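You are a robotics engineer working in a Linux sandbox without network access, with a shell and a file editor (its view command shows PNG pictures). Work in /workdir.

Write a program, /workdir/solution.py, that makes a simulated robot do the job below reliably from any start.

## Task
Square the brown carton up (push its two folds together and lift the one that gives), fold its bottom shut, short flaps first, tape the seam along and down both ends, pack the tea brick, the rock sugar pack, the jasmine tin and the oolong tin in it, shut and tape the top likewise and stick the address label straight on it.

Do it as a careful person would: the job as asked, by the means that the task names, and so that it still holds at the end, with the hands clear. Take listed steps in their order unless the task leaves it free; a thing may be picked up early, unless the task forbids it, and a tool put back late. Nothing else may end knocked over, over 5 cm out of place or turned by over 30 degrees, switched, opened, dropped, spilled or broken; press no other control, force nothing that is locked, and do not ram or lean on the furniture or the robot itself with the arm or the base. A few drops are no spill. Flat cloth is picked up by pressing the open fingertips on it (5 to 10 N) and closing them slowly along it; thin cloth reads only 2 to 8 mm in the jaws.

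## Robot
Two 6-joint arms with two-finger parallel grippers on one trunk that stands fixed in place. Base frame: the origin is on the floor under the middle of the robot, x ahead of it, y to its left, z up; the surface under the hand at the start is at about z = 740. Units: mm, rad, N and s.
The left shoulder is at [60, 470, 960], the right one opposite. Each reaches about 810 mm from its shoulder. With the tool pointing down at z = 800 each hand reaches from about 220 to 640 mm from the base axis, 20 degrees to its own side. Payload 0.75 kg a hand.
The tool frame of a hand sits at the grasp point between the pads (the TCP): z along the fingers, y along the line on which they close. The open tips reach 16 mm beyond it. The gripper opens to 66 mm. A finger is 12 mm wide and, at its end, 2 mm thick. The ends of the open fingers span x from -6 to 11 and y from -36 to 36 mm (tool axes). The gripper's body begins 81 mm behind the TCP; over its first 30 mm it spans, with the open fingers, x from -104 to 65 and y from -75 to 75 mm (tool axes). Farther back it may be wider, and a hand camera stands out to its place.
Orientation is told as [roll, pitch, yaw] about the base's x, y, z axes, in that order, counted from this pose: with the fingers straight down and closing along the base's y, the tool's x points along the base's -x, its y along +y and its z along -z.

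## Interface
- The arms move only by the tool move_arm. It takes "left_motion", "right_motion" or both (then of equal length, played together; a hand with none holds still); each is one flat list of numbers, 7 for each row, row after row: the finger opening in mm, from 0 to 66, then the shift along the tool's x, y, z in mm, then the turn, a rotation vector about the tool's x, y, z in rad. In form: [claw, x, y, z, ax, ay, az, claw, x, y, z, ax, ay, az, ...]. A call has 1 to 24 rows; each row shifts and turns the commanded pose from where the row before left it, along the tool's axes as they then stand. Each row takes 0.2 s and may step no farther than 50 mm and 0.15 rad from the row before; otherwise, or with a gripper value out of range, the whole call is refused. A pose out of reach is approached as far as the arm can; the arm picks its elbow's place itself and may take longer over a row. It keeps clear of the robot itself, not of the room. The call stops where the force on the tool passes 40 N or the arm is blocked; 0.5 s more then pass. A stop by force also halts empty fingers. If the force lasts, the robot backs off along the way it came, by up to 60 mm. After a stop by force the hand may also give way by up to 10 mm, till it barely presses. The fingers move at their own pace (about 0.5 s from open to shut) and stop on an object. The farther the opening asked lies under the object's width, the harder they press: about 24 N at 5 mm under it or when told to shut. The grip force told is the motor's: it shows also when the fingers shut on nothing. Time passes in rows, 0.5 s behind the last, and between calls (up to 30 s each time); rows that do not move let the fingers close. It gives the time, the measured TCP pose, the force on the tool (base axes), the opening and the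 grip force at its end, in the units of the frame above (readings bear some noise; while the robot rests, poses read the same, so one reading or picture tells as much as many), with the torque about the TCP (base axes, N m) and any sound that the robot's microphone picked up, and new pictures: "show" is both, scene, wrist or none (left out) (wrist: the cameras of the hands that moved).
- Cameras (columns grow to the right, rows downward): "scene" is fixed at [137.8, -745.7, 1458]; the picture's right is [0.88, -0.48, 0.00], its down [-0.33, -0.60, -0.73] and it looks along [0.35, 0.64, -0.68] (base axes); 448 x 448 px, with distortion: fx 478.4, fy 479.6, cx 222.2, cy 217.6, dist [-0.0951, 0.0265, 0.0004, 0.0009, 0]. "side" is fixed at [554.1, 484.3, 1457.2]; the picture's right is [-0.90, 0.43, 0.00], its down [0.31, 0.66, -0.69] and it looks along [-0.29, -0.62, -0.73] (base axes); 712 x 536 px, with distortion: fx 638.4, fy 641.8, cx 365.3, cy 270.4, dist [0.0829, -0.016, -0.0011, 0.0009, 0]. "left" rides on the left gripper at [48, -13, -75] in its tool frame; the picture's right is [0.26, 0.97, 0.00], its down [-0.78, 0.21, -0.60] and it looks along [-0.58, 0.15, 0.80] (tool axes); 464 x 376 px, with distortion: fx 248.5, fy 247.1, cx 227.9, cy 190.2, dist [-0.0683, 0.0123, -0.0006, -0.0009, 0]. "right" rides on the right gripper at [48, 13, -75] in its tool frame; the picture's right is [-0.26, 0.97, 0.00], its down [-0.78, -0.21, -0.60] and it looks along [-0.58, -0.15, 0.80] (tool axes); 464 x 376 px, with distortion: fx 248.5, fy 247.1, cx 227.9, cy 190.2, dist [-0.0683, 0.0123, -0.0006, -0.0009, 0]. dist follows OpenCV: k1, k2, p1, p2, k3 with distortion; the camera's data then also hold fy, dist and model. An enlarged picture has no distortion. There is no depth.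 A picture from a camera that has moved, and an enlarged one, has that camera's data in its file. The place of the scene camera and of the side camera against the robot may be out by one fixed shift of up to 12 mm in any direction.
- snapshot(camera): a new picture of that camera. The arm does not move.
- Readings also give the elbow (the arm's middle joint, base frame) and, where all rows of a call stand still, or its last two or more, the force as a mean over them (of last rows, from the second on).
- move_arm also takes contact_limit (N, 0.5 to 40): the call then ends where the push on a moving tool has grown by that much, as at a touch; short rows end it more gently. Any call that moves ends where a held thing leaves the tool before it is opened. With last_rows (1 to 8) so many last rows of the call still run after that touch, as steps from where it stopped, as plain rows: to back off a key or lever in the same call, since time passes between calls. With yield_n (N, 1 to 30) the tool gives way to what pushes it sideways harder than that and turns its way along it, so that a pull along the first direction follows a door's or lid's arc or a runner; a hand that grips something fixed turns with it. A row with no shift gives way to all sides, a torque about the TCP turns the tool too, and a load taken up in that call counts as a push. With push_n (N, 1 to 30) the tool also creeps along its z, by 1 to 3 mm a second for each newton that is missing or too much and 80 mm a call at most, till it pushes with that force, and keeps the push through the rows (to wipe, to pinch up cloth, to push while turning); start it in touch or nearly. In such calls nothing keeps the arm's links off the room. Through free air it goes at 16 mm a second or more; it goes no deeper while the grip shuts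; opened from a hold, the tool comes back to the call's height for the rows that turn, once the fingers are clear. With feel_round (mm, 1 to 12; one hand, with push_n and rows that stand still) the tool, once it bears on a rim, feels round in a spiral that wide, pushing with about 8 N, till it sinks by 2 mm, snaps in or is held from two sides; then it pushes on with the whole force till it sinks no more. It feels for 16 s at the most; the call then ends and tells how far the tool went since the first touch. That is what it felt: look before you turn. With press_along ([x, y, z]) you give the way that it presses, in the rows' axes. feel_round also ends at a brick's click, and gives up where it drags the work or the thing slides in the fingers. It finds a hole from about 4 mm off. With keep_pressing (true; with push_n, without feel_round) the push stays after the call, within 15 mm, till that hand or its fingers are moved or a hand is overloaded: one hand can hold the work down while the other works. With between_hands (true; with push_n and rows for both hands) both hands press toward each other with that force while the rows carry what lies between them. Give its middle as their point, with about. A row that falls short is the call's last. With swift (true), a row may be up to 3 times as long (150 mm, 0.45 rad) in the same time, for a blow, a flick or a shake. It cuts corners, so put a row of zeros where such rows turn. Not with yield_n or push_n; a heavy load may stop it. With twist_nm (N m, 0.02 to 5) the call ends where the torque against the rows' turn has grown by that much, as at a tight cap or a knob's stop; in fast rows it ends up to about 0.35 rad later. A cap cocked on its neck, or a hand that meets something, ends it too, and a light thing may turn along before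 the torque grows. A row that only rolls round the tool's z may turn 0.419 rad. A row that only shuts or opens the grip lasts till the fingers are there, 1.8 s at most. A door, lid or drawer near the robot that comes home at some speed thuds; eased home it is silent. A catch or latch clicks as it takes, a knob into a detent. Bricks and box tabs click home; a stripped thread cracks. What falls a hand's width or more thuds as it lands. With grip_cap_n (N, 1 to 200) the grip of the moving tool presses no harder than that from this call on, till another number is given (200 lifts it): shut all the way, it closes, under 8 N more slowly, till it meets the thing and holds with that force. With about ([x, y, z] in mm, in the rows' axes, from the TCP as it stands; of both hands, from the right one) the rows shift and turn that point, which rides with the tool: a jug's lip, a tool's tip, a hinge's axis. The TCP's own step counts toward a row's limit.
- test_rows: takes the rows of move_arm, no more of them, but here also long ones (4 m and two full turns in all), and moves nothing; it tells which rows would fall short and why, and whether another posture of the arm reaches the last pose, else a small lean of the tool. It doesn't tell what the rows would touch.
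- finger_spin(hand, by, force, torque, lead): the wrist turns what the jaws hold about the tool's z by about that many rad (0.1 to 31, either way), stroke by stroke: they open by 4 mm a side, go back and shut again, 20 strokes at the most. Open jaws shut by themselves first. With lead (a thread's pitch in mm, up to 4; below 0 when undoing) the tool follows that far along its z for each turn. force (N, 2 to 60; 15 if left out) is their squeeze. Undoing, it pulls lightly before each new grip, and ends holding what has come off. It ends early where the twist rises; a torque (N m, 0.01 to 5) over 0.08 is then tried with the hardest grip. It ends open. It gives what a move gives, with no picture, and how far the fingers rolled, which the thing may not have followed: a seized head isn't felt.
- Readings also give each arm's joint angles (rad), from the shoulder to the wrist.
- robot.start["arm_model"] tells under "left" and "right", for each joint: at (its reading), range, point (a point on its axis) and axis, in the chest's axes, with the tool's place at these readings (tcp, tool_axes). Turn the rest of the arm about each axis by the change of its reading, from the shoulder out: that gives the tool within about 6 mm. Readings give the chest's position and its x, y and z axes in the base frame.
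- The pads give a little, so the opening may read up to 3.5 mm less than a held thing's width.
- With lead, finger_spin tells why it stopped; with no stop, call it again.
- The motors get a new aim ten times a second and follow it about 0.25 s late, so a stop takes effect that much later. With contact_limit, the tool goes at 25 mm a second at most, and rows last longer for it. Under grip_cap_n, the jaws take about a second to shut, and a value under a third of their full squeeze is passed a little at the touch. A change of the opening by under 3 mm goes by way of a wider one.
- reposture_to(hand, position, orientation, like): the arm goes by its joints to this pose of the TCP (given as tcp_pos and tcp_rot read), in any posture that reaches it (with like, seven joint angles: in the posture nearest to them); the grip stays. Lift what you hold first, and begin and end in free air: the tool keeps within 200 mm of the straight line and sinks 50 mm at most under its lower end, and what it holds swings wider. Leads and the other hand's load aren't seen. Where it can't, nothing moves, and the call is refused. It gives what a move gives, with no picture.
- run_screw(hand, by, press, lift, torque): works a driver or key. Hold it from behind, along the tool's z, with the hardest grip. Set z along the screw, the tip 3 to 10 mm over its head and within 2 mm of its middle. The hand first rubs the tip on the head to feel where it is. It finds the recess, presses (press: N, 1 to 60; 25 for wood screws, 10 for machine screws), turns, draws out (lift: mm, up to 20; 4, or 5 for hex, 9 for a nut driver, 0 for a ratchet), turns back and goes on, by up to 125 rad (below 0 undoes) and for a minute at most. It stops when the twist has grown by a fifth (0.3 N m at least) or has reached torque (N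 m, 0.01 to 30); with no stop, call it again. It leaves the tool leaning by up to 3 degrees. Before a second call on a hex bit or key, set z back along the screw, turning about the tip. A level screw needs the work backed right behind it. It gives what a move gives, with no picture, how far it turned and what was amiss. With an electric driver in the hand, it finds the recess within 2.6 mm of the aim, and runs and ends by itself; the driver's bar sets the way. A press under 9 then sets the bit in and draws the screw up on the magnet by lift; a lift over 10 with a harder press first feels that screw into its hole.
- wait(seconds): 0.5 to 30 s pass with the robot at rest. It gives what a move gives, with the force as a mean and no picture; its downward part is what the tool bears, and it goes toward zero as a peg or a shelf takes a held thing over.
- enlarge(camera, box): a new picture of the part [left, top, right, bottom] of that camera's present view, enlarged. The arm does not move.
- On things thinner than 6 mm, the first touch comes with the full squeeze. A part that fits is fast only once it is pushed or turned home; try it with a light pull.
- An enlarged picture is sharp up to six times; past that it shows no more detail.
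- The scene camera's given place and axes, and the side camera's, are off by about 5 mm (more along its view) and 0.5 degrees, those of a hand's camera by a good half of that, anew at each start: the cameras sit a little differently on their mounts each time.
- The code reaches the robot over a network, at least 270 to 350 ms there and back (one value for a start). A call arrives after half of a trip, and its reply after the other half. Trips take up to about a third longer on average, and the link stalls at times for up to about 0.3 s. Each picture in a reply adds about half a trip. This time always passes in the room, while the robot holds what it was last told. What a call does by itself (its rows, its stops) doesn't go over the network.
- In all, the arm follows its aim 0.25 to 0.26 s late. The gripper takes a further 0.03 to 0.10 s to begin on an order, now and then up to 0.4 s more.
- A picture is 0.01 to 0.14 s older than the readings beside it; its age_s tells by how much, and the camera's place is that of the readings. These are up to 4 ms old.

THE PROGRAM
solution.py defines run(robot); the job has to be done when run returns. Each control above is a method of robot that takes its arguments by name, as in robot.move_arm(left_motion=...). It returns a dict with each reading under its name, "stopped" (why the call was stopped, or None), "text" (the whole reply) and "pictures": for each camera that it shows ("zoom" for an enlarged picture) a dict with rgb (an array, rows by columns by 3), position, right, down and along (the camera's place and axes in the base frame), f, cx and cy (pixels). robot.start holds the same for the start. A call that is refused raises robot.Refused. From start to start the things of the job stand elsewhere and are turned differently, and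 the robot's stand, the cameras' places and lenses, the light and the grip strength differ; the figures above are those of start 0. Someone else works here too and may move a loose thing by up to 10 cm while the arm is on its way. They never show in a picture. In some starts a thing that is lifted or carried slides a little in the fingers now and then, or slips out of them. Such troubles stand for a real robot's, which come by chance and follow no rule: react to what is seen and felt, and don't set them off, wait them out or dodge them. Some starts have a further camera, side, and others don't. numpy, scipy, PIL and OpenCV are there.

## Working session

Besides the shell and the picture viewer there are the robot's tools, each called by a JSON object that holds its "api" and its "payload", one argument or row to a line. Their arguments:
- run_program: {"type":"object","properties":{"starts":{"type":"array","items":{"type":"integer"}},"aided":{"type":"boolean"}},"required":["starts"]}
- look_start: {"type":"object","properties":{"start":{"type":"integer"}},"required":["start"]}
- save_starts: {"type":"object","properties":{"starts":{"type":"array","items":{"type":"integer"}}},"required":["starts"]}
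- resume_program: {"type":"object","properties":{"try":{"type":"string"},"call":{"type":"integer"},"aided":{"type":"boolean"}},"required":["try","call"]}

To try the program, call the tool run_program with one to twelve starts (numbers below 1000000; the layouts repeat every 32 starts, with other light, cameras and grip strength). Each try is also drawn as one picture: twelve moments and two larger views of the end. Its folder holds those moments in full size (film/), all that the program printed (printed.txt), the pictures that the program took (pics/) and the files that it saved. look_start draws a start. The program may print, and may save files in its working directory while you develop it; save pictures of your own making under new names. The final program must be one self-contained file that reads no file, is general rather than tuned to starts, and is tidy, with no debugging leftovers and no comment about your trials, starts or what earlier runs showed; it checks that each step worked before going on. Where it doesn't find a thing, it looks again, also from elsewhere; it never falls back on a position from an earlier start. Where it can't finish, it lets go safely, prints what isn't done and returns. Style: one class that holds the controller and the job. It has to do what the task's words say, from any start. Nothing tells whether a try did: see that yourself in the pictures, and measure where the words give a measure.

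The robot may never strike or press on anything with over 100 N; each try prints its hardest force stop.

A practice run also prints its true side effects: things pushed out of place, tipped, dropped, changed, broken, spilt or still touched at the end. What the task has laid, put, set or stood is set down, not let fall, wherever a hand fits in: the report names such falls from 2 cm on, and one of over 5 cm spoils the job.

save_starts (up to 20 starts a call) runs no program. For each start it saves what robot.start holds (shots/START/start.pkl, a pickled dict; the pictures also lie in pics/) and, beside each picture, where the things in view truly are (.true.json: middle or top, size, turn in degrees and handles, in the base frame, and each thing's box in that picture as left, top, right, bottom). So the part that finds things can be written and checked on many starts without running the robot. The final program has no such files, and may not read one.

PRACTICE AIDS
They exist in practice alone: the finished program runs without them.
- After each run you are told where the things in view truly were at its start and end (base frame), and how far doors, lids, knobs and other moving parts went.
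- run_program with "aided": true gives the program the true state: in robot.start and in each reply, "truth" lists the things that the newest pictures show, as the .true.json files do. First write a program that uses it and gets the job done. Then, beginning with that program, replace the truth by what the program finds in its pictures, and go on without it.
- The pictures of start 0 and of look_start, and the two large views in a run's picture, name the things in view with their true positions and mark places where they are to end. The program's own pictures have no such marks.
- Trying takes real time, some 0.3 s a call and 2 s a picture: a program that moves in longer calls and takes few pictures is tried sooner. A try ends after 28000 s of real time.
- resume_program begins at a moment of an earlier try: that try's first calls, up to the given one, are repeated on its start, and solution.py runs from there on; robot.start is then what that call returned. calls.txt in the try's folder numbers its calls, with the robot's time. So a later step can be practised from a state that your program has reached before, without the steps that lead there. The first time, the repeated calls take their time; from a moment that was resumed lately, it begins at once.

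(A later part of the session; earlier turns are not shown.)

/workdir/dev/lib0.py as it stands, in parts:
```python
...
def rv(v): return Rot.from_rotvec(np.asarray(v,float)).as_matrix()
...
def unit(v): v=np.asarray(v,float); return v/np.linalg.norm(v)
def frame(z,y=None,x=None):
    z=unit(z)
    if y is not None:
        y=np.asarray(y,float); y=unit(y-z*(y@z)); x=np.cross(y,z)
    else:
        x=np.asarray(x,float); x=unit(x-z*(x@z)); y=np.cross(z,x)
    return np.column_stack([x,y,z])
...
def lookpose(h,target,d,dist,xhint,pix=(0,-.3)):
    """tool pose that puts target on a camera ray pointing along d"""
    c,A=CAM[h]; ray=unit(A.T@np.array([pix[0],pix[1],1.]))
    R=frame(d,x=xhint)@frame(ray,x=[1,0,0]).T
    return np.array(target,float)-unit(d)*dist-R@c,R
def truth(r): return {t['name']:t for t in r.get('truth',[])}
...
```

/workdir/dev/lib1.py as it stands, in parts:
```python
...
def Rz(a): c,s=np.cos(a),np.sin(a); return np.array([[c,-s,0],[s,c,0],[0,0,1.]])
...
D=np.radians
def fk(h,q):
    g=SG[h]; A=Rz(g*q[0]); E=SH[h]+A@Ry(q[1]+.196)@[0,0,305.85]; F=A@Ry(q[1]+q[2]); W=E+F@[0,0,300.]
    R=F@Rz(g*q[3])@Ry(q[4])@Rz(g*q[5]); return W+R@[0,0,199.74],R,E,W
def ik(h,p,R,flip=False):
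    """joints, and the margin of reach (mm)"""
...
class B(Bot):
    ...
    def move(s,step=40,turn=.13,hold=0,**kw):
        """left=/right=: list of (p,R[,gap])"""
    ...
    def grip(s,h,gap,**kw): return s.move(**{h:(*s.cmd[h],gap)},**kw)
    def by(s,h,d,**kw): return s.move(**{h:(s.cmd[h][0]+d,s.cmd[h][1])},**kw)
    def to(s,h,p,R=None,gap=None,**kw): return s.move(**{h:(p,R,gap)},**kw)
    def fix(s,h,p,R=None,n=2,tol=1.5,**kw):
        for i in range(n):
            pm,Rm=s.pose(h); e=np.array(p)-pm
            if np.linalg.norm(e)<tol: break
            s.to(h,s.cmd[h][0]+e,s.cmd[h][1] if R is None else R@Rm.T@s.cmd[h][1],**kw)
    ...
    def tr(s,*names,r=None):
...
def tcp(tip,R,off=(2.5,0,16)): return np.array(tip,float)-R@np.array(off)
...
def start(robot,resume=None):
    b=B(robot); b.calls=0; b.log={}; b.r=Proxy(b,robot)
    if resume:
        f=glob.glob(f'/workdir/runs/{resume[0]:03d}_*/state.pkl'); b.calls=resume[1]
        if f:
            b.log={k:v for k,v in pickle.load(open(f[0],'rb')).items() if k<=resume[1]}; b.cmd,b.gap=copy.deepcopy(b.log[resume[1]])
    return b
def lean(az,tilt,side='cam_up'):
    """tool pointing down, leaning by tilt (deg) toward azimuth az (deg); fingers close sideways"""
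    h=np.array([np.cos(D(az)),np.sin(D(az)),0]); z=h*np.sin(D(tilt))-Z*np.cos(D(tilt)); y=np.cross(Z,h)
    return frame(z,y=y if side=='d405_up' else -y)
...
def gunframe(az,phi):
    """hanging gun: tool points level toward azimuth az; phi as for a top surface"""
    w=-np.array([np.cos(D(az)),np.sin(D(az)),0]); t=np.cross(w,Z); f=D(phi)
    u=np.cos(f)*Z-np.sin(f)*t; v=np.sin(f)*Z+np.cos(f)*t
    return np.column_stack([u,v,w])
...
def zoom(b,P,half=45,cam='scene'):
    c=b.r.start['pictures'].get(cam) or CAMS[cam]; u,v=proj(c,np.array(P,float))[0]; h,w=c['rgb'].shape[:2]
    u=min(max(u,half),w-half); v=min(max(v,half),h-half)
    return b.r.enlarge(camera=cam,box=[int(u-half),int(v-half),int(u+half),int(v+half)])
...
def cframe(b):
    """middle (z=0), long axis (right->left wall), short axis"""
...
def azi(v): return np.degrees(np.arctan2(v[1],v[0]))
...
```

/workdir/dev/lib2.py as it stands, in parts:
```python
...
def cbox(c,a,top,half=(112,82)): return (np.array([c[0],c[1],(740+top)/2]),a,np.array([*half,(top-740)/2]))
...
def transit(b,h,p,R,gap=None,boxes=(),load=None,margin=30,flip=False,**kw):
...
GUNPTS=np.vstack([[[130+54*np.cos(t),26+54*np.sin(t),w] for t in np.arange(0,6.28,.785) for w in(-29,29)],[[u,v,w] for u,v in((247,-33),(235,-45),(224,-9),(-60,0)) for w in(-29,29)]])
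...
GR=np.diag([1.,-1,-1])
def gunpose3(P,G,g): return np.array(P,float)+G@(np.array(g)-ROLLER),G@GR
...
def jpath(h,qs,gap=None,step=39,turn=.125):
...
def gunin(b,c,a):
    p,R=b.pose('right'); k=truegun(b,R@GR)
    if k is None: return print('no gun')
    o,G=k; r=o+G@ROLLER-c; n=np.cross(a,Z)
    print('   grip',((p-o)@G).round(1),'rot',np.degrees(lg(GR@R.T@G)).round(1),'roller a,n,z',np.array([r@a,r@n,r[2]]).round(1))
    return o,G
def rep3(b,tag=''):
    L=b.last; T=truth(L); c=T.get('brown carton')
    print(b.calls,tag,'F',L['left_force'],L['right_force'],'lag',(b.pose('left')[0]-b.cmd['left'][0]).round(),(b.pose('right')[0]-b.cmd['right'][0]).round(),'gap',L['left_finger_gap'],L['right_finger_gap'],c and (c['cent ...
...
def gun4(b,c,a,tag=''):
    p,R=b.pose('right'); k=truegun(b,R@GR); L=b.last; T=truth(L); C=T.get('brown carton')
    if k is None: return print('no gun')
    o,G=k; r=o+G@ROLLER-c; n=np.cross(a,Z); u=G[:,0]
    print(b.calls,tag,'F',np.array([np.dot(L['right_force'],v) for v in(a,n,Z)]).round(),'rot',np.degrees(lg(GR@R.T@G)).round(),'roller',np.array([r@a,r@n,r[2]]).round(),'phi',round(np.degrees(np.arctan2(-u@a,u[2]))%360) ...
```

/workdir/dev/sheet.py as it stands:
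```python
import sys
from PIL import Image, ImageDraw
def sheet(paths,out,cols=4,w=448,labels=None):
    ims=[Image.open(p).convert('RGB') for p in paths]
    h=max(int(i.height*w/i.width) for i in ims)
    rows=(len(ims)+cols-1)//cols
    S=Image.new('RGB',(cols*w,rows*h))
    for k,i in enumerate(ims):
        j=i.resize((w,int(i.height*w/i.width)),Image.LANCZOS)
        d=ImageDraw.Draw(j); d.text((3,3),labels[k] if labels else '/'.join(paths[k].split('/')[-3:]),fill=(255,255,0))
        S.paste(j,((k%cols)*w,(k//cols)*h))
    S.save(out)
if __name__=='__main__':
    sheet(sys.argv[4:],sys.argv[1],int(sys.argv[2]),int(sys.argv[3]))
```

{"api": "resume_program", "payload": {
  "try": "046_start7",
  "call": 193,
  "aided": true
}}

```text
start 7: the program ran to its end; ended at 433 s after 17 calls; force stops 0; side effects: parcel gun is still touched; picture: runs/047_start7/film.png
truly, at the start (base frame, mm): brown carton middle [420.0, -190.0, 742.0], turned -90.0 degrees; tea brick middle [449.0, 41.0, 753.0], turned 155.0 degrees; brown carton inside top [375.0, -190.0, 823.0], turned -90.0 degrees; rock sugar pack middle [527.0, 179.0, 758.0], turned -177.0 degrees; jasmine tin middle [410.0, 151.0, 760.0], turned 84.0 degrees; oolong tin middle [618.0, -65.0, 760.0], turned -180.0 degrees; address label middle [583.0, 60.0, 815.0], turned -90.0 degrees; brown carton front bottom flap middle [329.0, -190.0, 742.0], turned to 0.0 degrees (shut 90.0, open 0.0); brown carton left bottom flap middle [333.0, -160.0, 748.0], turned to 0.0 degrees (shut 90.0, open 0.0); brown carton back bottom flap middle [329.0, -350.0, 751.0], turned to 0.0 degrees (shut 90.0, open 0.0); brown carton left wall middle [420.0, -160.0, 748.0], turned to 2.0 degrees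 (shut 90.0, open 0.0); brown carton back wall middle [420.0, -350.0, 751.0], turned to 178.0 degrees (shut 90.0, open 0.0); brown carton right bottom flap middle [333.0, -380.0, 745.0], turned to -0.0 degrees (shut 90.0, open 0.0); brown carton right wall middle [420.0, -380.0, 745.0], turned to 2.0 degrees (shut 90.0, open 0.0); brown carton left top flap middle [507.0, -160.0, 748.0], turned to 0.0 degrees (shut 90.0, open 0.0); brown carton front top flap middle [511.0, -190.0, 742.0], turned to 0.0 degrees (shut 90.0, open 0.0)
truly, at the end (base frame, mm): brown carton middle [357.0, -223.0, 871.0], turned -28.0 degrees; tea brick middle [449.0, 41.0, 753.0], turned 155.0 degrees; brown carton inside top [395.0, -151.0, 916.0], turned -28.0 degrees; rock sugar pack middle [527.0, 179.0, 758.0], turned -177.0 degrees; jasmine tin middle [410.0, 151.0, 760.0], turned 84.0 degrees; oolong tin middle [618.0, -65.0, 760.0], turned -180.0 degrees; address label middle [583.0, 60.0, 815.0], turned -90.0 degrees; red tape gun middle [191.0, -47.0, 1107.0], turned -34.0 degrees; brown carton left bottom flap middle [333.0, -119.0, 918.0], turned to 89.8 degrees (shut 90.0, open 0.0); brown carton left wall middle [298.0, -100.0, 871.0], turned to 88.6 degrees (shut 90.0, open 0.0); brown carton back bottom flap middle [418.0, -116.0, 922.0], turned to 90.1 degrees (shut 90.0, open 0.0); brown carton back wall middle [436.0, -80.0, 871.0], turned to 91.4 degrees (shut 90.0, open 0.0); brown carton front bottom flap middle [376.0, -187.0, 923.0], turned to 88.8 degrees (shut 90.0, open 0.0); brown carton left top flap middle [298.0, -100.0, 784.0], turned to 0.9 degrees (shut 90.0, open 0.0); brown carton right bottom flap middle [460.0, -184.0, 918.0], turned to 89.8 degrees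 (shut 90.0, open 0.0); brown carton back top flap middle [436.0, -80.0, 780.0], turned to 1.0 degrees (shut 90.0, open 0.0)
truly, parts that move: brown carton front bottom flap turns from 90 (shut) to 0 (open) degrees: 0 at the start, 0 to 88.9 on the way, 88.8 at the end; brown carton left bottom flap turns from 90 (shut) to 0 (open) degrees: 0 at the start, 0 to 90 on the way, 89.8 at the end; brown carton back bottom flap turns from 90 (shut) to 0 (open) degrees: 0 at the start, 0 to 90.3 on the way, 90.1 at the end; brown carton left wall turns from 90 (shut) to 0 (open) degrees: 2 at the start, 2 to 88.6 on the way, 88.6 at the end; brown carton back wall turns from 90 (shut) to 0 (open) degrees: 178 at the start, 91.4 to 178 on the way, 91.4 at the end; brown carton right bottom flap turns from 90 (shut) to 0 (open) degrees: -0 at the start, -0 to 90 on the way, 89.8 at the end; brown carton right wall turns from 90 (shut) to 0 (open) degrees: 2 at the start, 2 to 88.6 on the way, 88.6 at the end; brown carton left top flap turns from 90 (shut) to 0 (open) degrees: 0 at the start, 0 to 0.9 on the way, 0.9 at the end
194 (60, 926, 145) F [-2.  2.  4.] rot [-2.  0.  2.] roller [ 51.   3. 936.] phi 142 [357.0, -224.0, 871.0] heard: rip
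197 press F [0.4, 0.3, 14.1] [2.8, 1.2, 3.7] lag [ 1. -7. 33.] [3. 1. 7.] gap 0.0 21.8 ([357.0, -224.0, 871.0], -28.0, 90) 
198 (105, 924, 128) F [-3. -2.  3.] rot [-1. -0.  2.] roller [ 92.  -0. 937.] phi 124 [357.0, -224.0, 871.0] heard: rip, rip
199 (122, 926, 122) F [-2. -3.  2.] rot [ 0. -0.  1.] roller [113.  -2. 935.] phi 119 [357.0, -224.0, 871.0] heard: rip
200 (130, 920, 120) F [-2. -4. -3.] rot [ 1. -0. -0.] roller [126.  -7. 913.] phi 120 [357.0, -224.0, 871.0]
201 (126, 905, 120) F [ 1.  1. -1.] rot [ 0. -1. -0.] roller [126.  -5. 904.] phi 120 [357.0, -224.0, 871.0]
202 (118, 890, 120) F [ 2.  0. -0.] rot [ 1. -1. -1.] roller [126.  -1. 887.] phi 121 [357.0, -223.0, 871.0]
203 (114, 875, 120) F [ 5.  1. -1.] rot [ 1. -1. -1.] roller [126.  -2. 872.] phi 121 [357.0, -223.0, 871.0]
204 (114, 855, 120) F [ 5.  1. -1.] rot [ 1. -1. -1.] roller [126.  -2. 851.] phi 122 [357.0, -223.0, 871.0]
206 (160, 865, 125) F [-1. -1. -8.] rot [ 1. -1. -1.] roller [156.  -9. 849.] phi 125 [357.0, -223.0, 871.0]
207 (200, 900, 140) F [-1.  0. -8.] rot [ 1. -1. -1.] roller [196. -11. 881.] phi 139 [357.0, -223.0, 871.0]
208 (200, 980, 150) F [ 1.  1. -8.] rot [ 2. -1. -1.] roller [205. -11. 957.] phi 150 [357.0, -223.0, 871.0]
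```

```bash
cd /workdir; python3 dev/sheet.py tmp/s.png 4 360 runs/047_start7/pics/*.png
```

```text
(no output)
```

View /workdir/tmp/s.png

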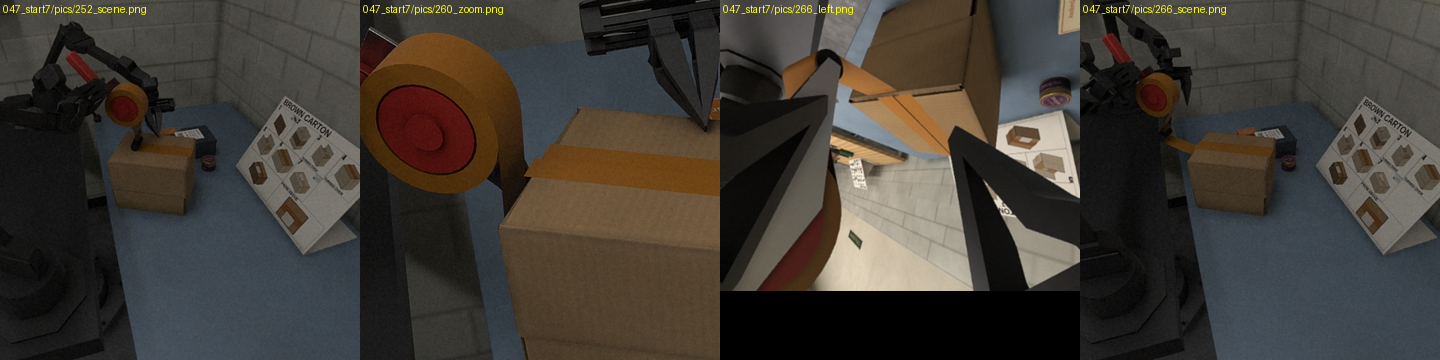

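```bash
cd /workdir; cat > dev/e1.py <<'E'
import sys; sys.path.insert(0,'/workdir/dev')
from lib2 import *
import lib1
@guarded
def run(robot):
    b=start(robot,(47,198)); c=np.array([397,-151.5,0]); a=unit([-.89,.46,0]); n=np.cross(a,Z); box=[cbox(c,a,930)]
    g=np.array((53,0,-3))
    P=lambda x,z,f:gunpose3(c+a*x+n*1+Z*z,gunframe(azi(n),f),g)
    def go(x,z,f,**k):
        p,R=P(x,z,f); b.to('right',p,R,step=8,**k); gun4(b,c,a,(x,z,f))
    go(118,926,112); go(124,922,100); go(120,912,95); go(112,900,95); go(110,885,98); go(110,870,102); go(110,855,106); zoom(b,c+a*110+Z*900,55)
    go(110,855,120);go(160,865,125); go(200,900,140); go(220,980,150)
    b.by('left',Z*70,step=15)
    p,R=lookpose('left',c+a*110+Z*900,-a*1+-n*.9-Z*.9,260,-Z); b.transit('left',p,R,66,box,show='both')
E
cp dev/e1.py solution.py
```

```text
(no output)
```

{"api": "resume_program", "payload": {
  "try": "047_start7",
  "call": 198,
  "aided": true
}}

```text
start 7: the program ran to its end; ended at 437 s after 14 calls; force stops 0; side effects: parcel gun is still touched; picture: runs/048_start7/film.png
truly, at the start (base frame, mm): brown carton middle [420.0, -190.0, 742.0], turned -90.0 degrees; tea brick middle [449.0, 41.0, 753.0], turned 155.0 degrees; brown carton inside top [375.0, -190.0, 823.0], turned -90.0 degrees; rock sugar pack middle [527.0, 179.0, 758.0], turned -177.0 degrees; jasmine tin middle [410.0, 151.0, 760.0], turned 84.0 degrees; oolong tin middle [618.0, -65.0, 760.0], turned -180.0 degrees; address label middle [583.0, 60.0, 815.0], turned -90.0 degrees; brown carton front bottom flap middle [329.0, -190.0, 742.0], turned to 0.0 degrees (shut 90.0, open 0.0); brown carton left bottom flap middle [333.0, -160.0, 748.0], turned to 0.0 degrees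 (shut 90.0, open 0.0); brown carton back bottom flap middle [329.0, -350.0, 751.0], turned to 0.0 degrees (shut 90.0, open 0.0); brown carton left wall middle [420.0, -160.0, 748.0], turned to 2.0 degrees (shut 90.0, open 0.0); brown carton back wall middle [420.0, -350.0, 751.0], turned to 178.0 degrees (shut 90.0, open 0.0); brown carton right bottom flap middle [333.0, -380.0, 745.0], turned to -0.0 degrees (shut 90.0, open 0.0); brown carton right wall middle [420.0, -380.0, 745.0], turned to 2.0 degrees (shut 90.0, open 0.0); brown carton left top flap middle [507.0, -160.0, 748.0], turned to 0.0 degrees (shut 90.0, open 0.0); brown carton front top flap middle [511.0, -190.0, 742.0], turned to 0.0 degrees (shut 90.0, open 0.0)
truly, at the end (base frame, mm): brown carton middle [358.0, -224.0, 871.0], turned -27.0 degrees; tea brick middle [449.0, 41.0, 753.0], turned 155.0 degrees; brown carton inside top [396.0, -151.0, 916.0], turned -27.0 degrees; rock sugar pack middle [527.0, 179.0, 758.0], turned -177.0 degrees; jasmine tin middle [410.0, 151.0, 760.0], turned 84.0 degrees; oolong tin middle [618.0, -65.0, 760.0], turned -180.0 degrees; address label middle [583.0, 60.0, 815.0], turned -90.0 degrees; red tape gun middle [175.0, -39.0, 1107.0], turned -37.0 degrees; brown carton left bottom flap middle [334.0, -120.0, 918.0], turned to 89.8 degrees (shut 90.0, open 0.0); brown carton left wall middle [298.0, -101.0, 871.0], turned to 88.6 degrees (shut 90.0, open 0.0); brown carton back bottom flap middle [418.0, -116.0, 922.0], turned to 90.1 degrees (shut 90.0, open 0.0); brown carton back wall middle [437.0, -80.0, 871.0], turned to 91.4 degrees (shut 90.0, open 0.0); brown carton front bottom flap middle [377.0, -188.0, 923.0], turned to 88.9 degrees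 (shut 90.0, open 0.0); brown carton left top flap middle [299.0, -101.0, 784.0], turned to 0.9 degrees (shut 90.0, open 0.0); brown carton right bottom flap middle [461.0, -184.0, 918.0], turned to 89.8 degrees (shut 90.0, open 0.0); brown carton back top flap middle [436.0, -81.0, 780.0], turned to 1.0 degrees (shut 90.0, open 0.0)
truly, parts that move: brown carton front bottom flap turns from 90 (shut) to 0 (open) degrees: 0 at the start, 0 to 88.9 on the way, 88.9 at the end; brown carton left bottom flap turns from 90 (shut) to 0 (open) degrees: 0 at the start, 0 to 90 on the way, 89.8 at the end; brown carton back bottom flap turns from 90 (shut) to 0 (open) degrees: 0 at the start, 0 to 90.3 on the way, 90.1 at the end; brown carton left wall turns from 90 (shut) to 0 (open) degrees: 2 at the start, 2 to 88.6 on the way, 88.6 at the end; brown carton back wall turns from 90 (shut) to 0 (open) degrees: 178 at the start, 91.4 to 178 on the way, 91.4 at the end; brown carton right bottom flap turns from 90 (shut) to 0 (open) degrees: -0 at the start, -0 to 90 on the way, 89.8 at the end; brown carton right wall turns from 90 (shut) to 0 (open) degrees: 2 at the start, 2 to 88.6 on the way, 88.6 at the end; brown carton left top flap turns from 90 (shut) to 0 (open) degrees: 0 at the start, 0 to 0.9 on the way, 0.9 at the end
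199 (118, 926, 112) F [-2. -3.  1.] rot [-1. -1.  2.] roller [106.  -2. 937.] phi 108 [357.0, -223.0, 871.0] heard: rip
200 (124, 922, 100) F [-1. -2. -1.] rot [-0. -1.  1.] roller [123.  -3. 926.] phi 99 [357.0, -223.0, 871.0]
201 (120, 912, 95) F [ 2. -1. -1.] rot [ 1. -2. -1.] roller [126.  -3. 910.] phi 96 [357.0, -223.0, 871.0] heard: rip
202 (112, 900, 95) F [ 5.  0. -1.] rot [ 1. -2. -1.] roller [126.  -2. 902.] phi 96 [357.0, -223.0, 871.0] heard: rip
203 (110, 885, 98) F [ 6.  0. -1.] rot [ 2. -3. -1.] roller [124.   0. 887.] phi 99 [358.0, -224.0, 871.0]
204 (110, 870, 102) F [ 5.  0. -1.] rot [ 1. -3. -1.] roller [125.  -1. 871.] phi 103 [358.0, -224.0, 871.0] heard: rip
205 (110, 855, 106) F [ 5.  1. -1.] rot [ 1. -3. -1.] roller [125.  -2. 855.] phi 107 [358.0, -224.0, 871.0]
207 (110, 855, 120) F [ 6.  4. -8.] rot [ 1. -3. -2.] roller [126.  -7. 844.] phi 121 [358.0, -224.0, 871.0]
208 (160, 865, 125) F [-0.  1. -8.] rot [ 1. -3. -2.] roller [158. -13. 847.] phi 126 [358.0, -224.0, 871.0]
209 (200, 900, 140) F [ 0. -0. -8.] rot [ 0. -3. -2.] roller [199. -15. 881.] phi 141 [358.0, -224.0, 871.0]
210 (220, 980, 150) F [ 0. -0. -9.] rot [ 2. -3. -2.] roller [225. -14. 958.] phi 150 [358.0, -224.0, 871.0] heard: snap
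```

```bash
cd /workdir; python3 dev/sheet.py tmp/s.png 4 360 $(ls -d runs/*_start7 | tail -1)/pics/*.png
```

```text
(no output)
```

View /workdir/tmp/s.png

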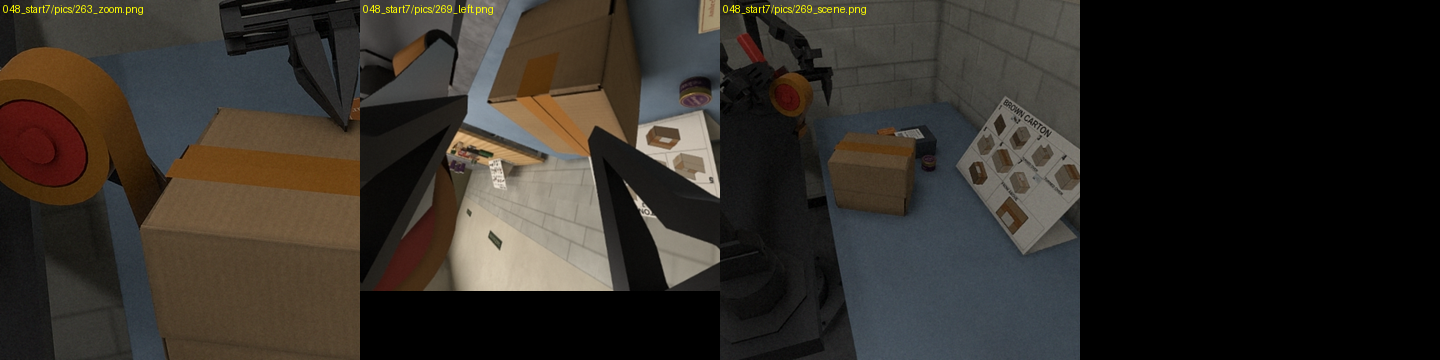

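```bash
cd /workdir
cat > dev/e1.py <<'E'
import sys; sys.path.insert(0,'/workdir/dev')
from lib2 import *
import lib1
@guarded
def run(robot):
    b=start(robot,(48,211)); c=np.array([397,-151.5,0]); a=unit([-.89,.46,0]); n=np.cross(a,Z); box=[cbox(c,a,930)]
    g=np.array((53,0,-3))
    b.by('left',[0,200,100])
    b.by('right',Z*60)
    qa,qb=(-.2,-.2,1.95,0,.3,.2),(-.2,-.3,2.2,0,-.45,.2)
    b.transit('right',*fk('right',qb)[:2],None,box,(GUNPTS-g)@GR,flip=True)
    G=Rz(D(10)); R=G@GR; p=np.array([360,-624,769.])+G@[45,0,-2]
    b.move(right=jpath('right',[qb,qa,ik('right',p+Z*280,R)[0]]),show='scene'); gunin(b,c,a)
    b.to('right',p+Z*40,R); b.fix('right',p+Z*40,n=1); b.by('right',-Z*42,step=8); b.grip('right',50); b.by('right',Z*120,show='scene'); b.tr('gun')
    # flip
    c,a,n=cframe(b); print(c,a)
    def left(roll,tilt,P,sq):
        R=rv(a*D(roll))@lean(azi(-a),90,'d405_up'); R=rv(np.cross(Z,-a)*D(tilt))@R
        return tcp(P+a*(113-sq),R),R
    def right(P,sq):
        R=frame(unit(a+n*.7-Z*.55),x=a)
        return tcp(P-a*(113-sq),R),R
    P=c+Z*872
    for s in(1,-1):
        print(s,[(r,ik('left',*left(s*r,t,P+Z*z,10))[0]) for r,t,z in((180,20,0),(135,0,40),(90,0,40),(45,0,30),(0,30,-75))])
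    print(ik('right',*right(P,0)),ik('right',*right(P-Z*75,0)))
E
cp dev/e1.py solution.py
```

```text
(no output)
```

{"api": "resume_program", "payload": {
  "try": "048_start7",
  "call": 211,
  "aided": true
}}

```text
start 7: the program ran to its end; ended at 459 s after 10 calls; force stops 0; side effects: none; picture: runs/049_start7/film.png
truly, at the start (base frame, mm): brown carton middle [420.0, -190.0, 742.0], turned -90.0 degrees; tea brick middle [449.0, 41.0, 753.0], turned 155.0 degrees; brown carton inside top [375.0, -190.0, 823.0], turned -90.0 degrees; rock sugar pack middle [527.0, 179.0, 758.0], turned -177.0 degrees; jasmine tin middle [410.0, 151.0, 760.0], turned 84.0 degrees; oolong tin middle [618.0, -65.0, 760.0], turned -180.0 degrees; address label middle [583.0, 60.0, 815.0], turned -90.0 degrees; brown carton front bottom flap middle [329.0, -190.0, 742.0], turned to 0.0 degrees (shut 90.0, open 0.0); brown carton left bottom flap middle [333.0, -160.0, 748.0], turned to 0.0 degrees (shut 90.0, open 0.0); brown carton back bottom flap middle [329.0, -350.0, 751.0], turned to 0.0 degrees (shut 90.0, open 0.0); brown carton left wall middle [420.0, -160.0, 748.0], turned to 2.0 degrees (shut 90.0, open 0.0); brown carton back wall middle [420.0, -350.0, 751.0], turned to 178.0 degrees (shut 90.0, open 0.0); brown carton right bottom flap middle [333.0, -380.0, 745.0], turned to -0.0 degrees (shut 90.0, open 0.0); brown carton right wall middle [420.0, -380.0, 745.0], turned to 2.0 degrees (shut 90.0, open 0.0); brown carton left top flap middle [507.0, -160.0, 748.0], turned to 0.0 degrees (shut 90.0, open 0.0); brown carton front top flap middle [511.0, -190.0, 742.0], turned to 0.0 degrees (shut 90.0, open 0.0)
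truly, at the end (base frame, mm): brown carton middle [358.0, -224.0, 871.0], turned -27.0 degrees; brown carton inside top [396.0, -151.0, 916.0], turned -27.0 degrees; rock sugar pack middle [527.0, 179.0, 758.0], turned -177.0 degrees; jasmine tin middle [410.0, 151.0, 760.0], turned 84.0 degrees; oolong tin middle [618.0, -65.0, 760.0], turned -180.0 degrees; address label middle [583.0, 60.0, 815.0], turned -90.0 degrees; red tape gun middle [453.0, -590.0, 769.0], turned 10.0 degrees; brown carton back bottom flap middle [418.0, -116.0, 922.0], turned to 90.1 degrees (shut 90.0, open 0.0); brown carton back wall middle [437.0, -80.0, 871.0], turned to 91.4 degrees (shut 90.0, open 0.0); brown carton right bottom flap middle [461.0, -184.0, 918.0], turned to 89.8 degrees (shut 90.0, open 0.0); brown carton front bottom flap middle [377.0, -188.0, 923.0], turned to 88.9 degrees (shut 90.0, open 0.0); label feeder middle [616.0, 60.0, 777.0], turned -90.0 degrees; brown carton left top flap middle [299.0, -101.0, 784.0], turned to 0.9 degrees (shut 90.0, open 0.0); brown carton right wall middle [497.0, -203.0, 871.0], turned to 88.6 degrees (shut 90.0, open 0.0); brown carton front top flap middle [359.0, -223.0, 780.0], turned to 2.1 degrees (shut 90.0, open 0.0); brown carton right top flap middle [497.0, -203.0, 784.0], turned to -0.0 degrees (shut 90.0, open 0.0)
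truly, parts that move: brown carton front bottom flap turns from 90 (shut) to 0 (open) degrees: 0 at the start, 0 to 88.9 on the way, 88.9 at the end; brown carton left bottom flap turns from 90 (shut) to 0 (open) degrees: 0 at the start, 0 to 89.9 on the way, 89.8 at the end; brown carton back bottom flap turns from 90 (shut) to 0 (open) degrees: 0 at the start, 0 to 90.1 on the way, 90.1 at the end; brown carton left wall turns from 90 (shut) to 0 (open) degrees: 2 at the start, 2 to 2 on the way, 2 at the end; brown carton back wall turns from 90 (shut) to 0 (open) degrees: 178 at the start, 91.4 to 178 on the way, 91.4 at the end; brown carton right bottom flap turns from 90 (shut) to 0 (open) degrees: -0 at the start, -0 to 89.9 on the way, 89.8 at the end; brown carton right wall turns from 90 (shut) to 0 (open) degrees: 2 at the start, 2 to 88.6 on the way, 88.6 at the end; brown carton left top flap turns from 90 (shut) to 0 (open) degrees: 0 at the start, 0 to 0.9 on the way, 0.9 at the end
REACH right [ 523.68 -563.99 1133.24] [-0.2  -0.22  2.    3.14 -0.15 -2.94] 230
   grip [46.2  1.7 -2.3] rot [-1.7  1.5  0.1] roller a,n,z [-388.3 -317.9 1035.3]
   {'name': 'red tape gun', 'centre': [453.0, -590.0, 769.0], 'size': [307.0, 125.0, 58.0], 'yaw': 10.0, 'tilt': 0, 'foot_top_z': [740.0, 798.0], 'handles': [[364.0, -624.0, 769.0]]}
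[ 396. -151.    0.] [-0.89  0.45 -0.  ]
1 [(180, array([ 1.44,  0.78,  1.47, -1.66,  0.89, -0.97])), (135, array([ 1.46,  0.83,  1.51, -2.  ,  1.16, -1.5 ])), (90, array([ 1.46,  0.82,  1.51, -2.  ,  1.16, -2.29])), (45, array([ 1.46,  0.85,  1.5 , -2.  ,  1.17, -3.06])), (0, array([ 1.41,  0.89,  1.4 , -1.51,  0.78,  2.09]))]
-1 [(180, array([ 1.44,  0.78,  1.47, -1.66,  0.89, -0.97])), (135, array([ 1.46,  0.84,  1.49, -1.99,  1.16,  0.06])), (90, array([ 1.46,  0.84,  1.49, -1.99,  1.16,  0.84])), (45, array([ 1.46,  0.85,  1.49, -2.  ,  1.17,  1.64])), (0, array([ 1.41,  0.89,  1.4 , -1.51,  0.78,  2.09]))]
(array([ 0.18,  0.91,  1.14,  1.05,  1.63, -0.03]), np.float64(66.29449595783774)) (array([ 0.18,  1.07,  1.1 ,  1.05,  1.57, -0.13]), np.float64(61.03424343280915))
```

```bash
cd /workdir; cat > dev/e1.py <<'E'
import sys; sys.path.insert(0,'/workdir/dev')
from lib2 import *
import lib1
@guarded
def run(robot):
    b=start(robot,(49,221)); c,a,n=cframe(b); box=[cbox(c,a,930)]
    def left(roll,tilt,P,sq):
        R=rv(-a*D(roll))@rv(np.cross(Z,-a)*D(tilt))@lean(azi(-a),90,'d405_up')
        return tcp(P+a*(113-sq),R),R
    def right(P,sq):
        R=frame(unit(a+n*.7-Z*.55),x=a)
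        return tcp(P-a*(113-sq),R),R
    P=c+Z*870
    b.transit('left',*left(180,-40,P,-30),66,box); b.transit('right',*right(P,-30),0,box)
    b.fix('left',left(180,-40,P,-30)[0],n=1); b.fix('right',right(P,-30)[0],n=1,show='scene')
    def both(roll,tilt,z,sq,**k):
        b.move(left=left(roll,tilt,P+Z*z,sq),right=right(P+Z*z,sq),step=12,turn=.12,**k); b.rep3((roll,z))
    both(180,-40,0,0); both(180,-40,0,24); both(180,-35,50,24,show='scene'); both(135,-20,55,24); both(90,0,55,24,show='scene'); both(45,10,40,24); both(0,20,0,24,show='scene')
    both(0,32,-60,24); both(0,32,-80,24,show='scene'); both(0,32,-76,-25,show='scene')
E
cp dev/e1.py solution.py
```

```text
(no output)
```

{"api": "resume_program", "payload": {
  "try": "049_start7",
  "call": 221,
  "aided": true
}}

```text
start 7: the program ran to its end; ended at 497 s after 17 calls; force stops 1, the hardest at 40 N; side effects: parcel right is still touched; parcel left is still touched; picture: runs/050_start7/film.png
truly, at the start (base frame, mm): brown carton middle [420.0, -190.0, 742.0], turned -90.0 degrees; tea brick middle [449.0, 41.0, 753.0], turned 155.0 degrees; brown carton inside top [375.0, -190.0, 823.0], turned -90.0 degrees; rock sugar pack middle [527.0, 179.0, 758.0], turned -177.0 degrees; jasmine tin middle [410.0, 151.0, 760.0], turned 84.0 degrees; oolong tin middle [618.0, -65.0, 760.0], turned -180.0 degrees; address label middle [583.0, 60.0, 815.0], turned -90.0 degrees; brown carton front bottom flap middle [329.0, -190.0, 742.0], turned to 0.0 degrees (shut 90.0, open 0.0); brown carton left bottom flap middle [333.0, -160.0, 748.0], turned to 0.0 degrees (shut 90.0, open 0.0); brown carton back bottom flap middle [329.0, -350.0, 751.0], turned to 0.0 degrees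 (shut 90.0, open 0.0); brown carton left wall middle [420.0, -160.0, 748.0], turned to 2.0 degrees (shut 90.0, open 0.0); brown carton back wall middle [420.0, -350.0, 751.0], turned to 178.0 degrees (shut 90.0, open 0.0); brown carton right bottom flap middle [333.0, -380.0, 745.0], turned to -0.0 degrees (shut 90.0, open 0.0); brown carton right wall middle [420.0, -380.0, 745.0], turned to 2.0 degrees (shut 90.0, open 0.0); brown carton left top flap middle [507.0, -160.0, 748.0], turned to 0.0 degrees (shut 90.0, open 0.0); brown carton front top flap middle [511.0, -190.0, 742.0], turned to 0.0 degrees (shut 90.0, open 0.0)
truly, at the end (base frame, mm): brown carton middle [411.0, -140.0, 905.0], turned -30.0 degrees; rock sugar pack middle [527.0, 179.0, 758.0], turned -177.0 degrees; jasmine tin middle [410.0, 151.0, 760.0], turned 84.0 degrees; oolong tin middle [618.0, -65.0, 760.0], turned -180.0 degrees; address label middle [583.0, 60.0, 815.0], turned -90.0 degrees; brown carton left top flap middle [272.0, -162.0, 823.0], turned to 1.0 degrees (shut 90.0, open 0.0); brown carton right wall middle [509.0, -196.0, 824.0], turned to 88.6 degrees (shut 90.0, open 0.0); brown carton left wall middle [315.0, -85.0, 823.0], turned to 88.6 degrees (shut 90.0, open 0.0); brown carton right top flap middle [466.0, -272.0, 824.0], turned to -0.0 degrees (shut 90.0, open 0.0); brown carton right bottom flap middle [497.0, -135.0, 823.0], turned to 89.7 degrees (shut 90.0, open 0.0); brown carton back wall middle [414.0, -142.0, 742.0], turned to 91.4 degrees (shut 90.0, open 0.0); brown carton back top flap middle [369.0, -221.0, 742.0], turned to 0.3 degrees (shut 90.0, open 0.0); brown carton back bottom flap middle [439.0, -98.0, 782.0], turned to 90.0 degrees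 (shut 90.0, open 0.0); brown carton front top flap middle [365.0, -219.0, 904.0], turned to 1.3 degrees (shut 90.0, open 0.0); brown carton front bottom flap middle [436.0, -95.0, 865.0], turned to 88.8 degrees (shut 90.0, open 0.0); carton leaflet middle [814.0, -300.0, 873.0], turned -90.0 degrees
truly, parts that move: brown carton front bottom flap turns from 90 (shut) to 0 (open) degrees: 0 at the start, 0 to 88.9 on the way, 88.8 at the end; brown carton left bottom flap turns from 90 (shut) to 0 (open) degrees: 0 at the start, 0 to 0 on the way, 0 at the end; brown carton back bottom flap turns from 90 (shut) to 0 (open) degrees: 0 at the start, 0 to 90.1 on the way, 90 at the end; brown carton left wall turns from 90 (shut) to 0 (open) degrees: 2 at the start, 2 to 88.6 on the way, 88.6 at the end; brown carton back wall turns from 90 (shut) to 0 (open) degrees: 178 at the start, 91.4 to 178 on the way, 91.4 at the end; brown carton right bottom flap turns from 90 (shut) to 0 (open) degrees: -0 at the start, -0 to 89.8 on the way, 89.7 at the end; brown carton right wall turns from 90 (shut) to 0 (open) degrees: 2 at the start, 2 to 88.6 on the way, 88.6 at the end; brown carton left top flap turns from 90 (shut) to 0 (open) degrees: 0 at the start, 0 to 1.3 on the way, 1 at the end
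228 (180, 0) F [-4.4, 7.0, 1.5] [10.2, -0.3, -2.5] lag [-3.  1.  0.] [  3.  -2. -10.] gap 65.9 0.0 ([353.0, -222.0, 871.0], -27.0, 90) 
229 (180, 0) F [-12.4, 15.3, 6.1] [18.0, -7.6, -2.8] lag [-26.  -4.   0.] [ 23. -29.  -9.] gap 65.9 0.0 ([352.0, -237.0, 872.0], -27.0, 90) 
230 (180, 50) F [-9.2, -1.6, -3.4] [11.1, -6.7, -2.7] lag [-27.  -6. -25.] [ 22. -28. -10.] gap 65.9 0.0 ([351.0, -234.0, 909.0], -28.0, 90) 
231 (135, 55) F [-9.2, 2.1, -1.0] [12.6, -3.1, -2.4] lag [-40. -16.  -6.] [ 18. -20.  -9.] gap 65.9 0.0 ([357.0, -212.0, 966.0], -24.0, 133) 
232 (90, 55) F [-12.4, 11.2, 2.1] [13.7, -5.1, -2.9] lag [-34. -12.  -3.] [ 20. -24.  -8.] gap 65.9 0.0 ([387.0, -170.0, 973.0], -26.0, 175) 
233 (45, 40) F [-12.0, 11.8, 1.9] [9.6, -6.1, 0.4] lag [-31. -10.  -3.] [ 23. -24.   4.] gap 65.9 0.0 ([408.0, -132.0, 934.0], -30.0, 137) 
234 (0, 0) F [-10.6, 3.7, 4.0] [5.2, -8.2, 8.3] lag [-31. -13.   1.] [ 23. -23.  14.] gap 65.9 0.0 ([402.0, -140.0, 905.0], -30.0, 180) 
235 (0, -60) F [-12.3, 17.7, 22.9] [7.2, -9.5, 11.7] lag [-30. -18.  28.] [ 29. -24.  18.] gap 65.9 0.0 ([405.0, -140.0, 905.0], -28.0, 180) 
236 (0, -80) F [-12.2, 18.6, 28.8] [10.3, -8.8, 3.5] lag [-26. -23.  43.] [ 32. -31.   8.] gap 65.9 0.0 ([409.0, -144.0, 905.0], -28.0, 180) 
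STOP in row 3 (left hand): the force on the tool passed its limit a 
HALT
```

```bash
cd /workdir; python3 dev/sheet.py tmp/s.png 4 360 $(ls -d runs/*_start7 | tail -1)/pics/*.png
```

```text
(no output)
```

View /workdir/tmp/s.png

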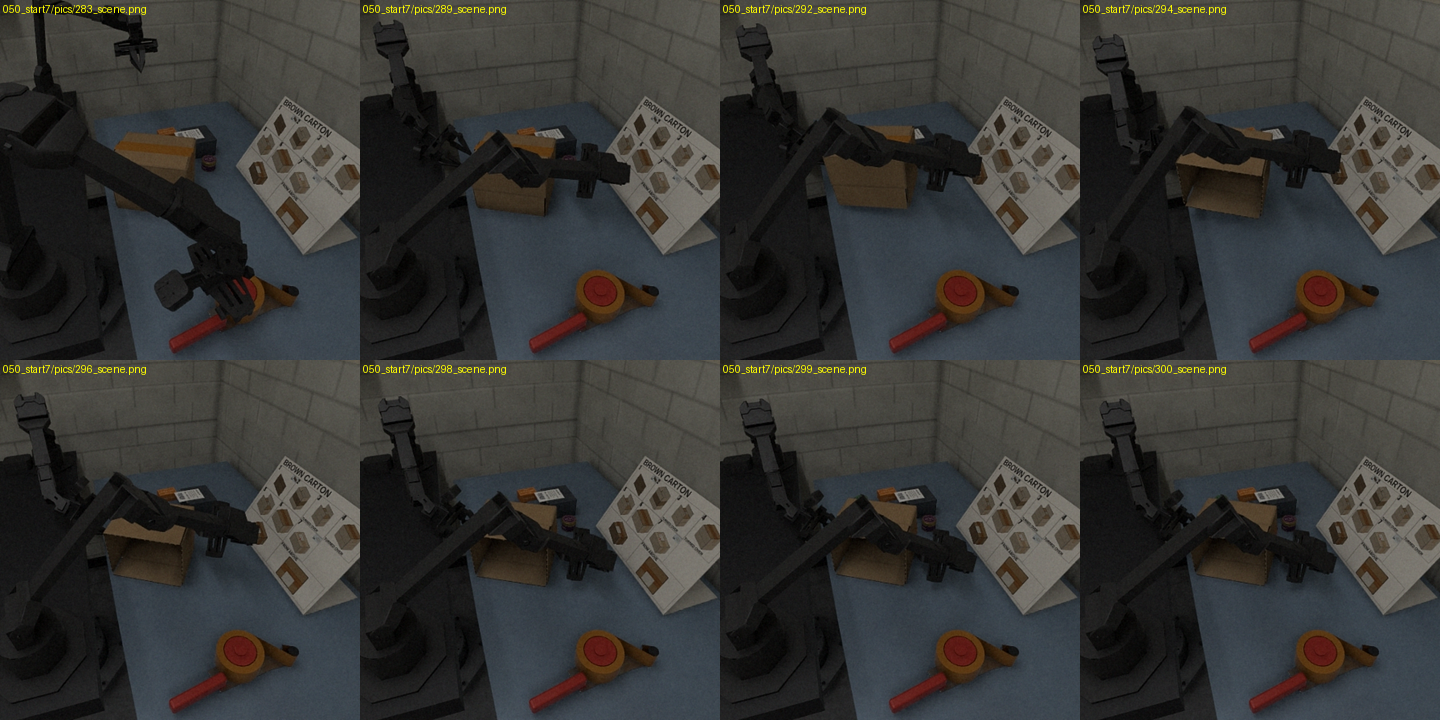

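```bash
cd /workdir
cat > dev/e1.py <<'E'
import sys; sys.path.insert(0,'/workdir/dev')
from lib2 import *
import lib1
@guarded
def run(robot):
    b=start(robot,(49,221)); c,a,n=cframe(b); box=[cbox(c,a,930)]
    def left(roll,tilt,P,sq):
        R=rv(-a*D(roll))@rv(np.cross(Z,-a)*D(tilt))@lean(azi(-a),90,'d405_up')
        return tcp(P+a*(113-sq)+n*max(sq,0)*.6,R),R
    def right(P,sq):
        R=frame(unit(a+n*.7-Z*.55),x=a)
        return tcp(P-a*(113-sq)+n*max(sq,0)*.6,R),R
    P=c+Z*868-n*8
    b.transit('left',*left(45,30,P,-30),66,box); b.transit('right',*right(P,-30),0,box)
    b.fix('left',left(45,30,P,-30)[0],n=1); b.fix('right',right(P,-30)[0],n=1,show='scene')
    def both(roll,z,sq,**k):
        b.move(left=left(roll,30,P+Z*z,sq),right=right(P+Z*z,sq),step=12,turn=.12,**k); b.rep3((roll,z))
    both(45,0,0); both(45,0,18); both(45,40,18); both(0,55,18); both(-45,20,18,show='scene'); both(-45,-35,18); both(-45,-30,-30,show='scene')
    b.move(left=(b.cmd['left'][0]+Z*150+a*20,),right=(b.cmd['right'][0]+Z*150-a*20,))
    b.by('left',[0,200,50])
    b.transit('right',[350,-480,1000],lean(40,60),55,[cbox(c,a,910,(115,130))],show='scene')
    c,a,n=cframe(b); T=truth(b.last); print(c,a,n)
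    # pinch flip
    E=c+n*54+Z*740; R=rv(np.cross(Z,n)*D(10))@frame(n,y=-Z); off=-n*(185-15)+Z*166; e=np.cross(Z,n)
    b.transit('right',E+off-R[:,2]*55,R,55,[cbox(c-n*38,a,908,(115,93))]); b.fix('right',E+off-R[:,2]*55,n=1); b.by('right',R[:,2]*55,step=15,show='both'); b.grip('right',0); b.rep3('pinch')
    for al in(30,60,90):
        Q=rv(e*D(al)); E2=E-n*al/90*137+Z*(10 if al<90 else 8)
        b.to('right',E2+Q@off,rv(e*D(al*8/9))@R,step=15,turn=.08,**({'show':'scene'} if al in(60,90) else {})); b.rep3(al)
    b.by('right',[0,0,-10]); b.grip('right',40); b.by('right',[0,0,60],show='scene'); b.tr('carton')
E
cp dev/e1.py solution.py
```

```text
(no output)
```

{"api": "resume_program", "payload": {
  "try": "049_start7",
  "call": 221,
  "aided": true
}}

```text
start 7: the program ran to its end; ended at 487 s after 12 calls; force stops 0; side effects: parcel right is still touched; parcel left is still touched; picture: runs/051_start7/film.png
truly, at the start (base frame, mm): brown carton middle [420.0, -190.0, 742.0], turned -90.0 degrees; tea brick middle [449.0, 41.0, 753.0], turned 155.0 degrees; brown carton inside top [375.0, -190.0, 823.0], turned -90.0 degrees; rock sugar pack middle [527.0, 179.0, 758.0], turned -177.0 degrees; jasmine tin middle [410.0, 151.0, 760.0], turned 84.0 degrees; oolong tin middle [618.0, -65.0, 760.0], turned -180.0 degrees; address label middle [583.0, 60.0, 815.0], turned -90.0 degrees; brown carton front bottom flap middle [329.0, -190.0, 742.0], turned to 0.0 degrees (shut 90.0, open 0.0); brown carton left bottom flap middle [333.0, -160.0, 748.0], turned to 0.0 degrees (shut 90.0, open 0.0); brown carton back bottom flap middle [329.0, -350.0, 751.0], turned to 0.0 degrees (shut 90.0, open 0.0); brown carton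 left wall middle [420.0, -160.0, 748.0], turned to 2.0 degrees (shut 90.0, open 0.0); brown carton back wall middle [420.0, -350.0, 751.0], turned to 178.0 degrees (shut 90.0, open 0.0); brown carton right bottom flap middle [333.0, -380.0, 745.0], turned to -0.0 degrees (shut 90.0, open 0.0); brown carton right wall middle [420.0, -380.0, 745.0], turned to 2.0 degrees (shut 90.0, open 0.0); brown carton left top flap middle [507.0, -160.0, 748.0], turned to 0.0 degrees (shut 90.0, open 0.0); brown carton front top flap middle [511.0, -190.0, 742.0], turned to 0.0 degrees (shut 90.0, open 0.0)
truly, at the end (base frame, mm): brown carton middle [356.0, -213.0, 909.0], turned -26.0 degrees; brown carton inside top [393.0, -132.0, 937.0], turned -26.0 degrees; rock sugar pack middle [527.0, 179.0, 758.0], turned -177.0 degrees; jasmine tin middle [410.0, 151.0, 760.0], turned 84.0 degrees; oolong tin middle [618.0, -65.0, 760.0], turned -180.0 degrees; address label middle [583.0, 60.0, 815.0], turned -90.0 degrees; brown carton right wall middle [495.0, -192.0, 903.0], turned to 88.6 degrees (shut 90.0, open 0.0); brown carton left wall middle [295.0, -93.0, 884.0], turned to 88.6 degrees (shut 90.0, open 0.0); brown carton left bottom flap middle [331.0, -102.0, 933.0], turned to 89.8 degrees (shut 90.0, open 0.0); brown carton right top flap middle [494.0, -210.0, 817.0], turned to -0.0 degrees (shut 90.0, open 0.0); brown carton right bottom flap middle [459.0, -163.0, 945.0], turned to 89.8 degrees (shut 90.0, open 0.0); brown carton left top flap middle [294.0, -112.0, 798.0], turned to 0.9 degrees (shut 90.0, open 0.0); brown carton front bottom flap middle [375.0, -167.0, 951.0], turned to 88.8 degrees (shut 90.0, open 0.0); brown carton back bottom flap middle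 [415.0, -97.0, 935.0], turned to 90.0 degrees (shut 90.0, open 0.0); brown carton back wall middle [433.0, -72.0, 878.0], turned to 91.4 degrees (shut 90.0, open 0.0); brown carton front top flap middle [356.0, -232.0, 819.0], turned to 1.3 degrees (shut 90.0, open 0.0)
truly, parts that move: brown carton front bottom flap turns from 90 (shut) to 0 (open) degrees: 0 at the start, 0 to 88.9 on the way, 88.8 at the end; brown carton left bottom flap turns from 90 (shut) to 0 (open) degrees: 0 at the start, 0 to 89.8 on the way, 89.8 at the end; brown carton back bottom flap turns from 90 (shut) to 0 (open) degrees: 0 at the start, 0 to 90.1 on the way, 90 at the end; brown carton left wall turns from 90 (shut) to 0 (open) degrees: 2 at the start, 2 to 88.6 on the way, 88.6 at the end; brown carton back wall turns from 90 (shut) to 0 (open) degrees: 178 at the start, 91.4 to 178 on the way, 91.4 at the end; brown carton right bottom flap turns from 90 (shut) to 0 (open) degrees: -0 at the start, -0 to 89.8 on the way, 89.8 at the end; brown carton right wall turns from 90 (shut) to 0 (open) degrees: 2 at the start, 2 to 88.6 on the way, 88.6 at the end; brown carton left top flap turns from 90 (shut) to 0 (open) degrees: 0 at the start, 0 to 0.9 on the way, 0.9 at the end
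228 (45, 0) F [-3.4, 8.6, 2.0] [10.4, 0.0, -2.2] lag [-2.  1. -0.] [ 4. -3. -9.] gap 65.9 0.0 ([356.0, -223.0, 871.0], -27.0, 90) 
229 (45, 0) F [-10.1, 9.7, 4.2] [15.5, -5.0, -2.4] lag [-24.  -5.  -0.] [ 17. -21.  -9.] gap 65.9 0.0 ([358.0, -226.0, 871.0], -26.0, 90) 
230 (45, 40) F [-9.6, 2.0, -3.1] [10.5, -5.4, -4.1] lag [-25.  -5. -22.] [ 18. -22. -13.] gap 65.9 0.0 ([359.0, -227.0, 899.0], -26.0, 90) 
231 (0, 55) F [-5.7, -3.3, -3.3] [7.1, -3.8, -3.2] lag [-24.  -7. -19.] [ 16. -22. -12.] gap 65.9 0.0 ([358.0, -217.0, 930.0], -27.0, 108) 
REACH left [305.83 -94.94 900.61] [ 1.3   0.6   1.68 -2.07  0.51  3.08] 158
STOP  ['left hand out of reach, approached as far as the arm can: row 7 (row 7: joint 6 at its end (1 is at the shoulder); short by 6.0 mm and 0.105 rad)']
HALT
```

```bash
cd /workdir; python3 dev/sheet.py tmp/s.png 5 300 $(ls -d runs/*_start7 | tail -1)/pics/*.png
```

```text
(no output)
```

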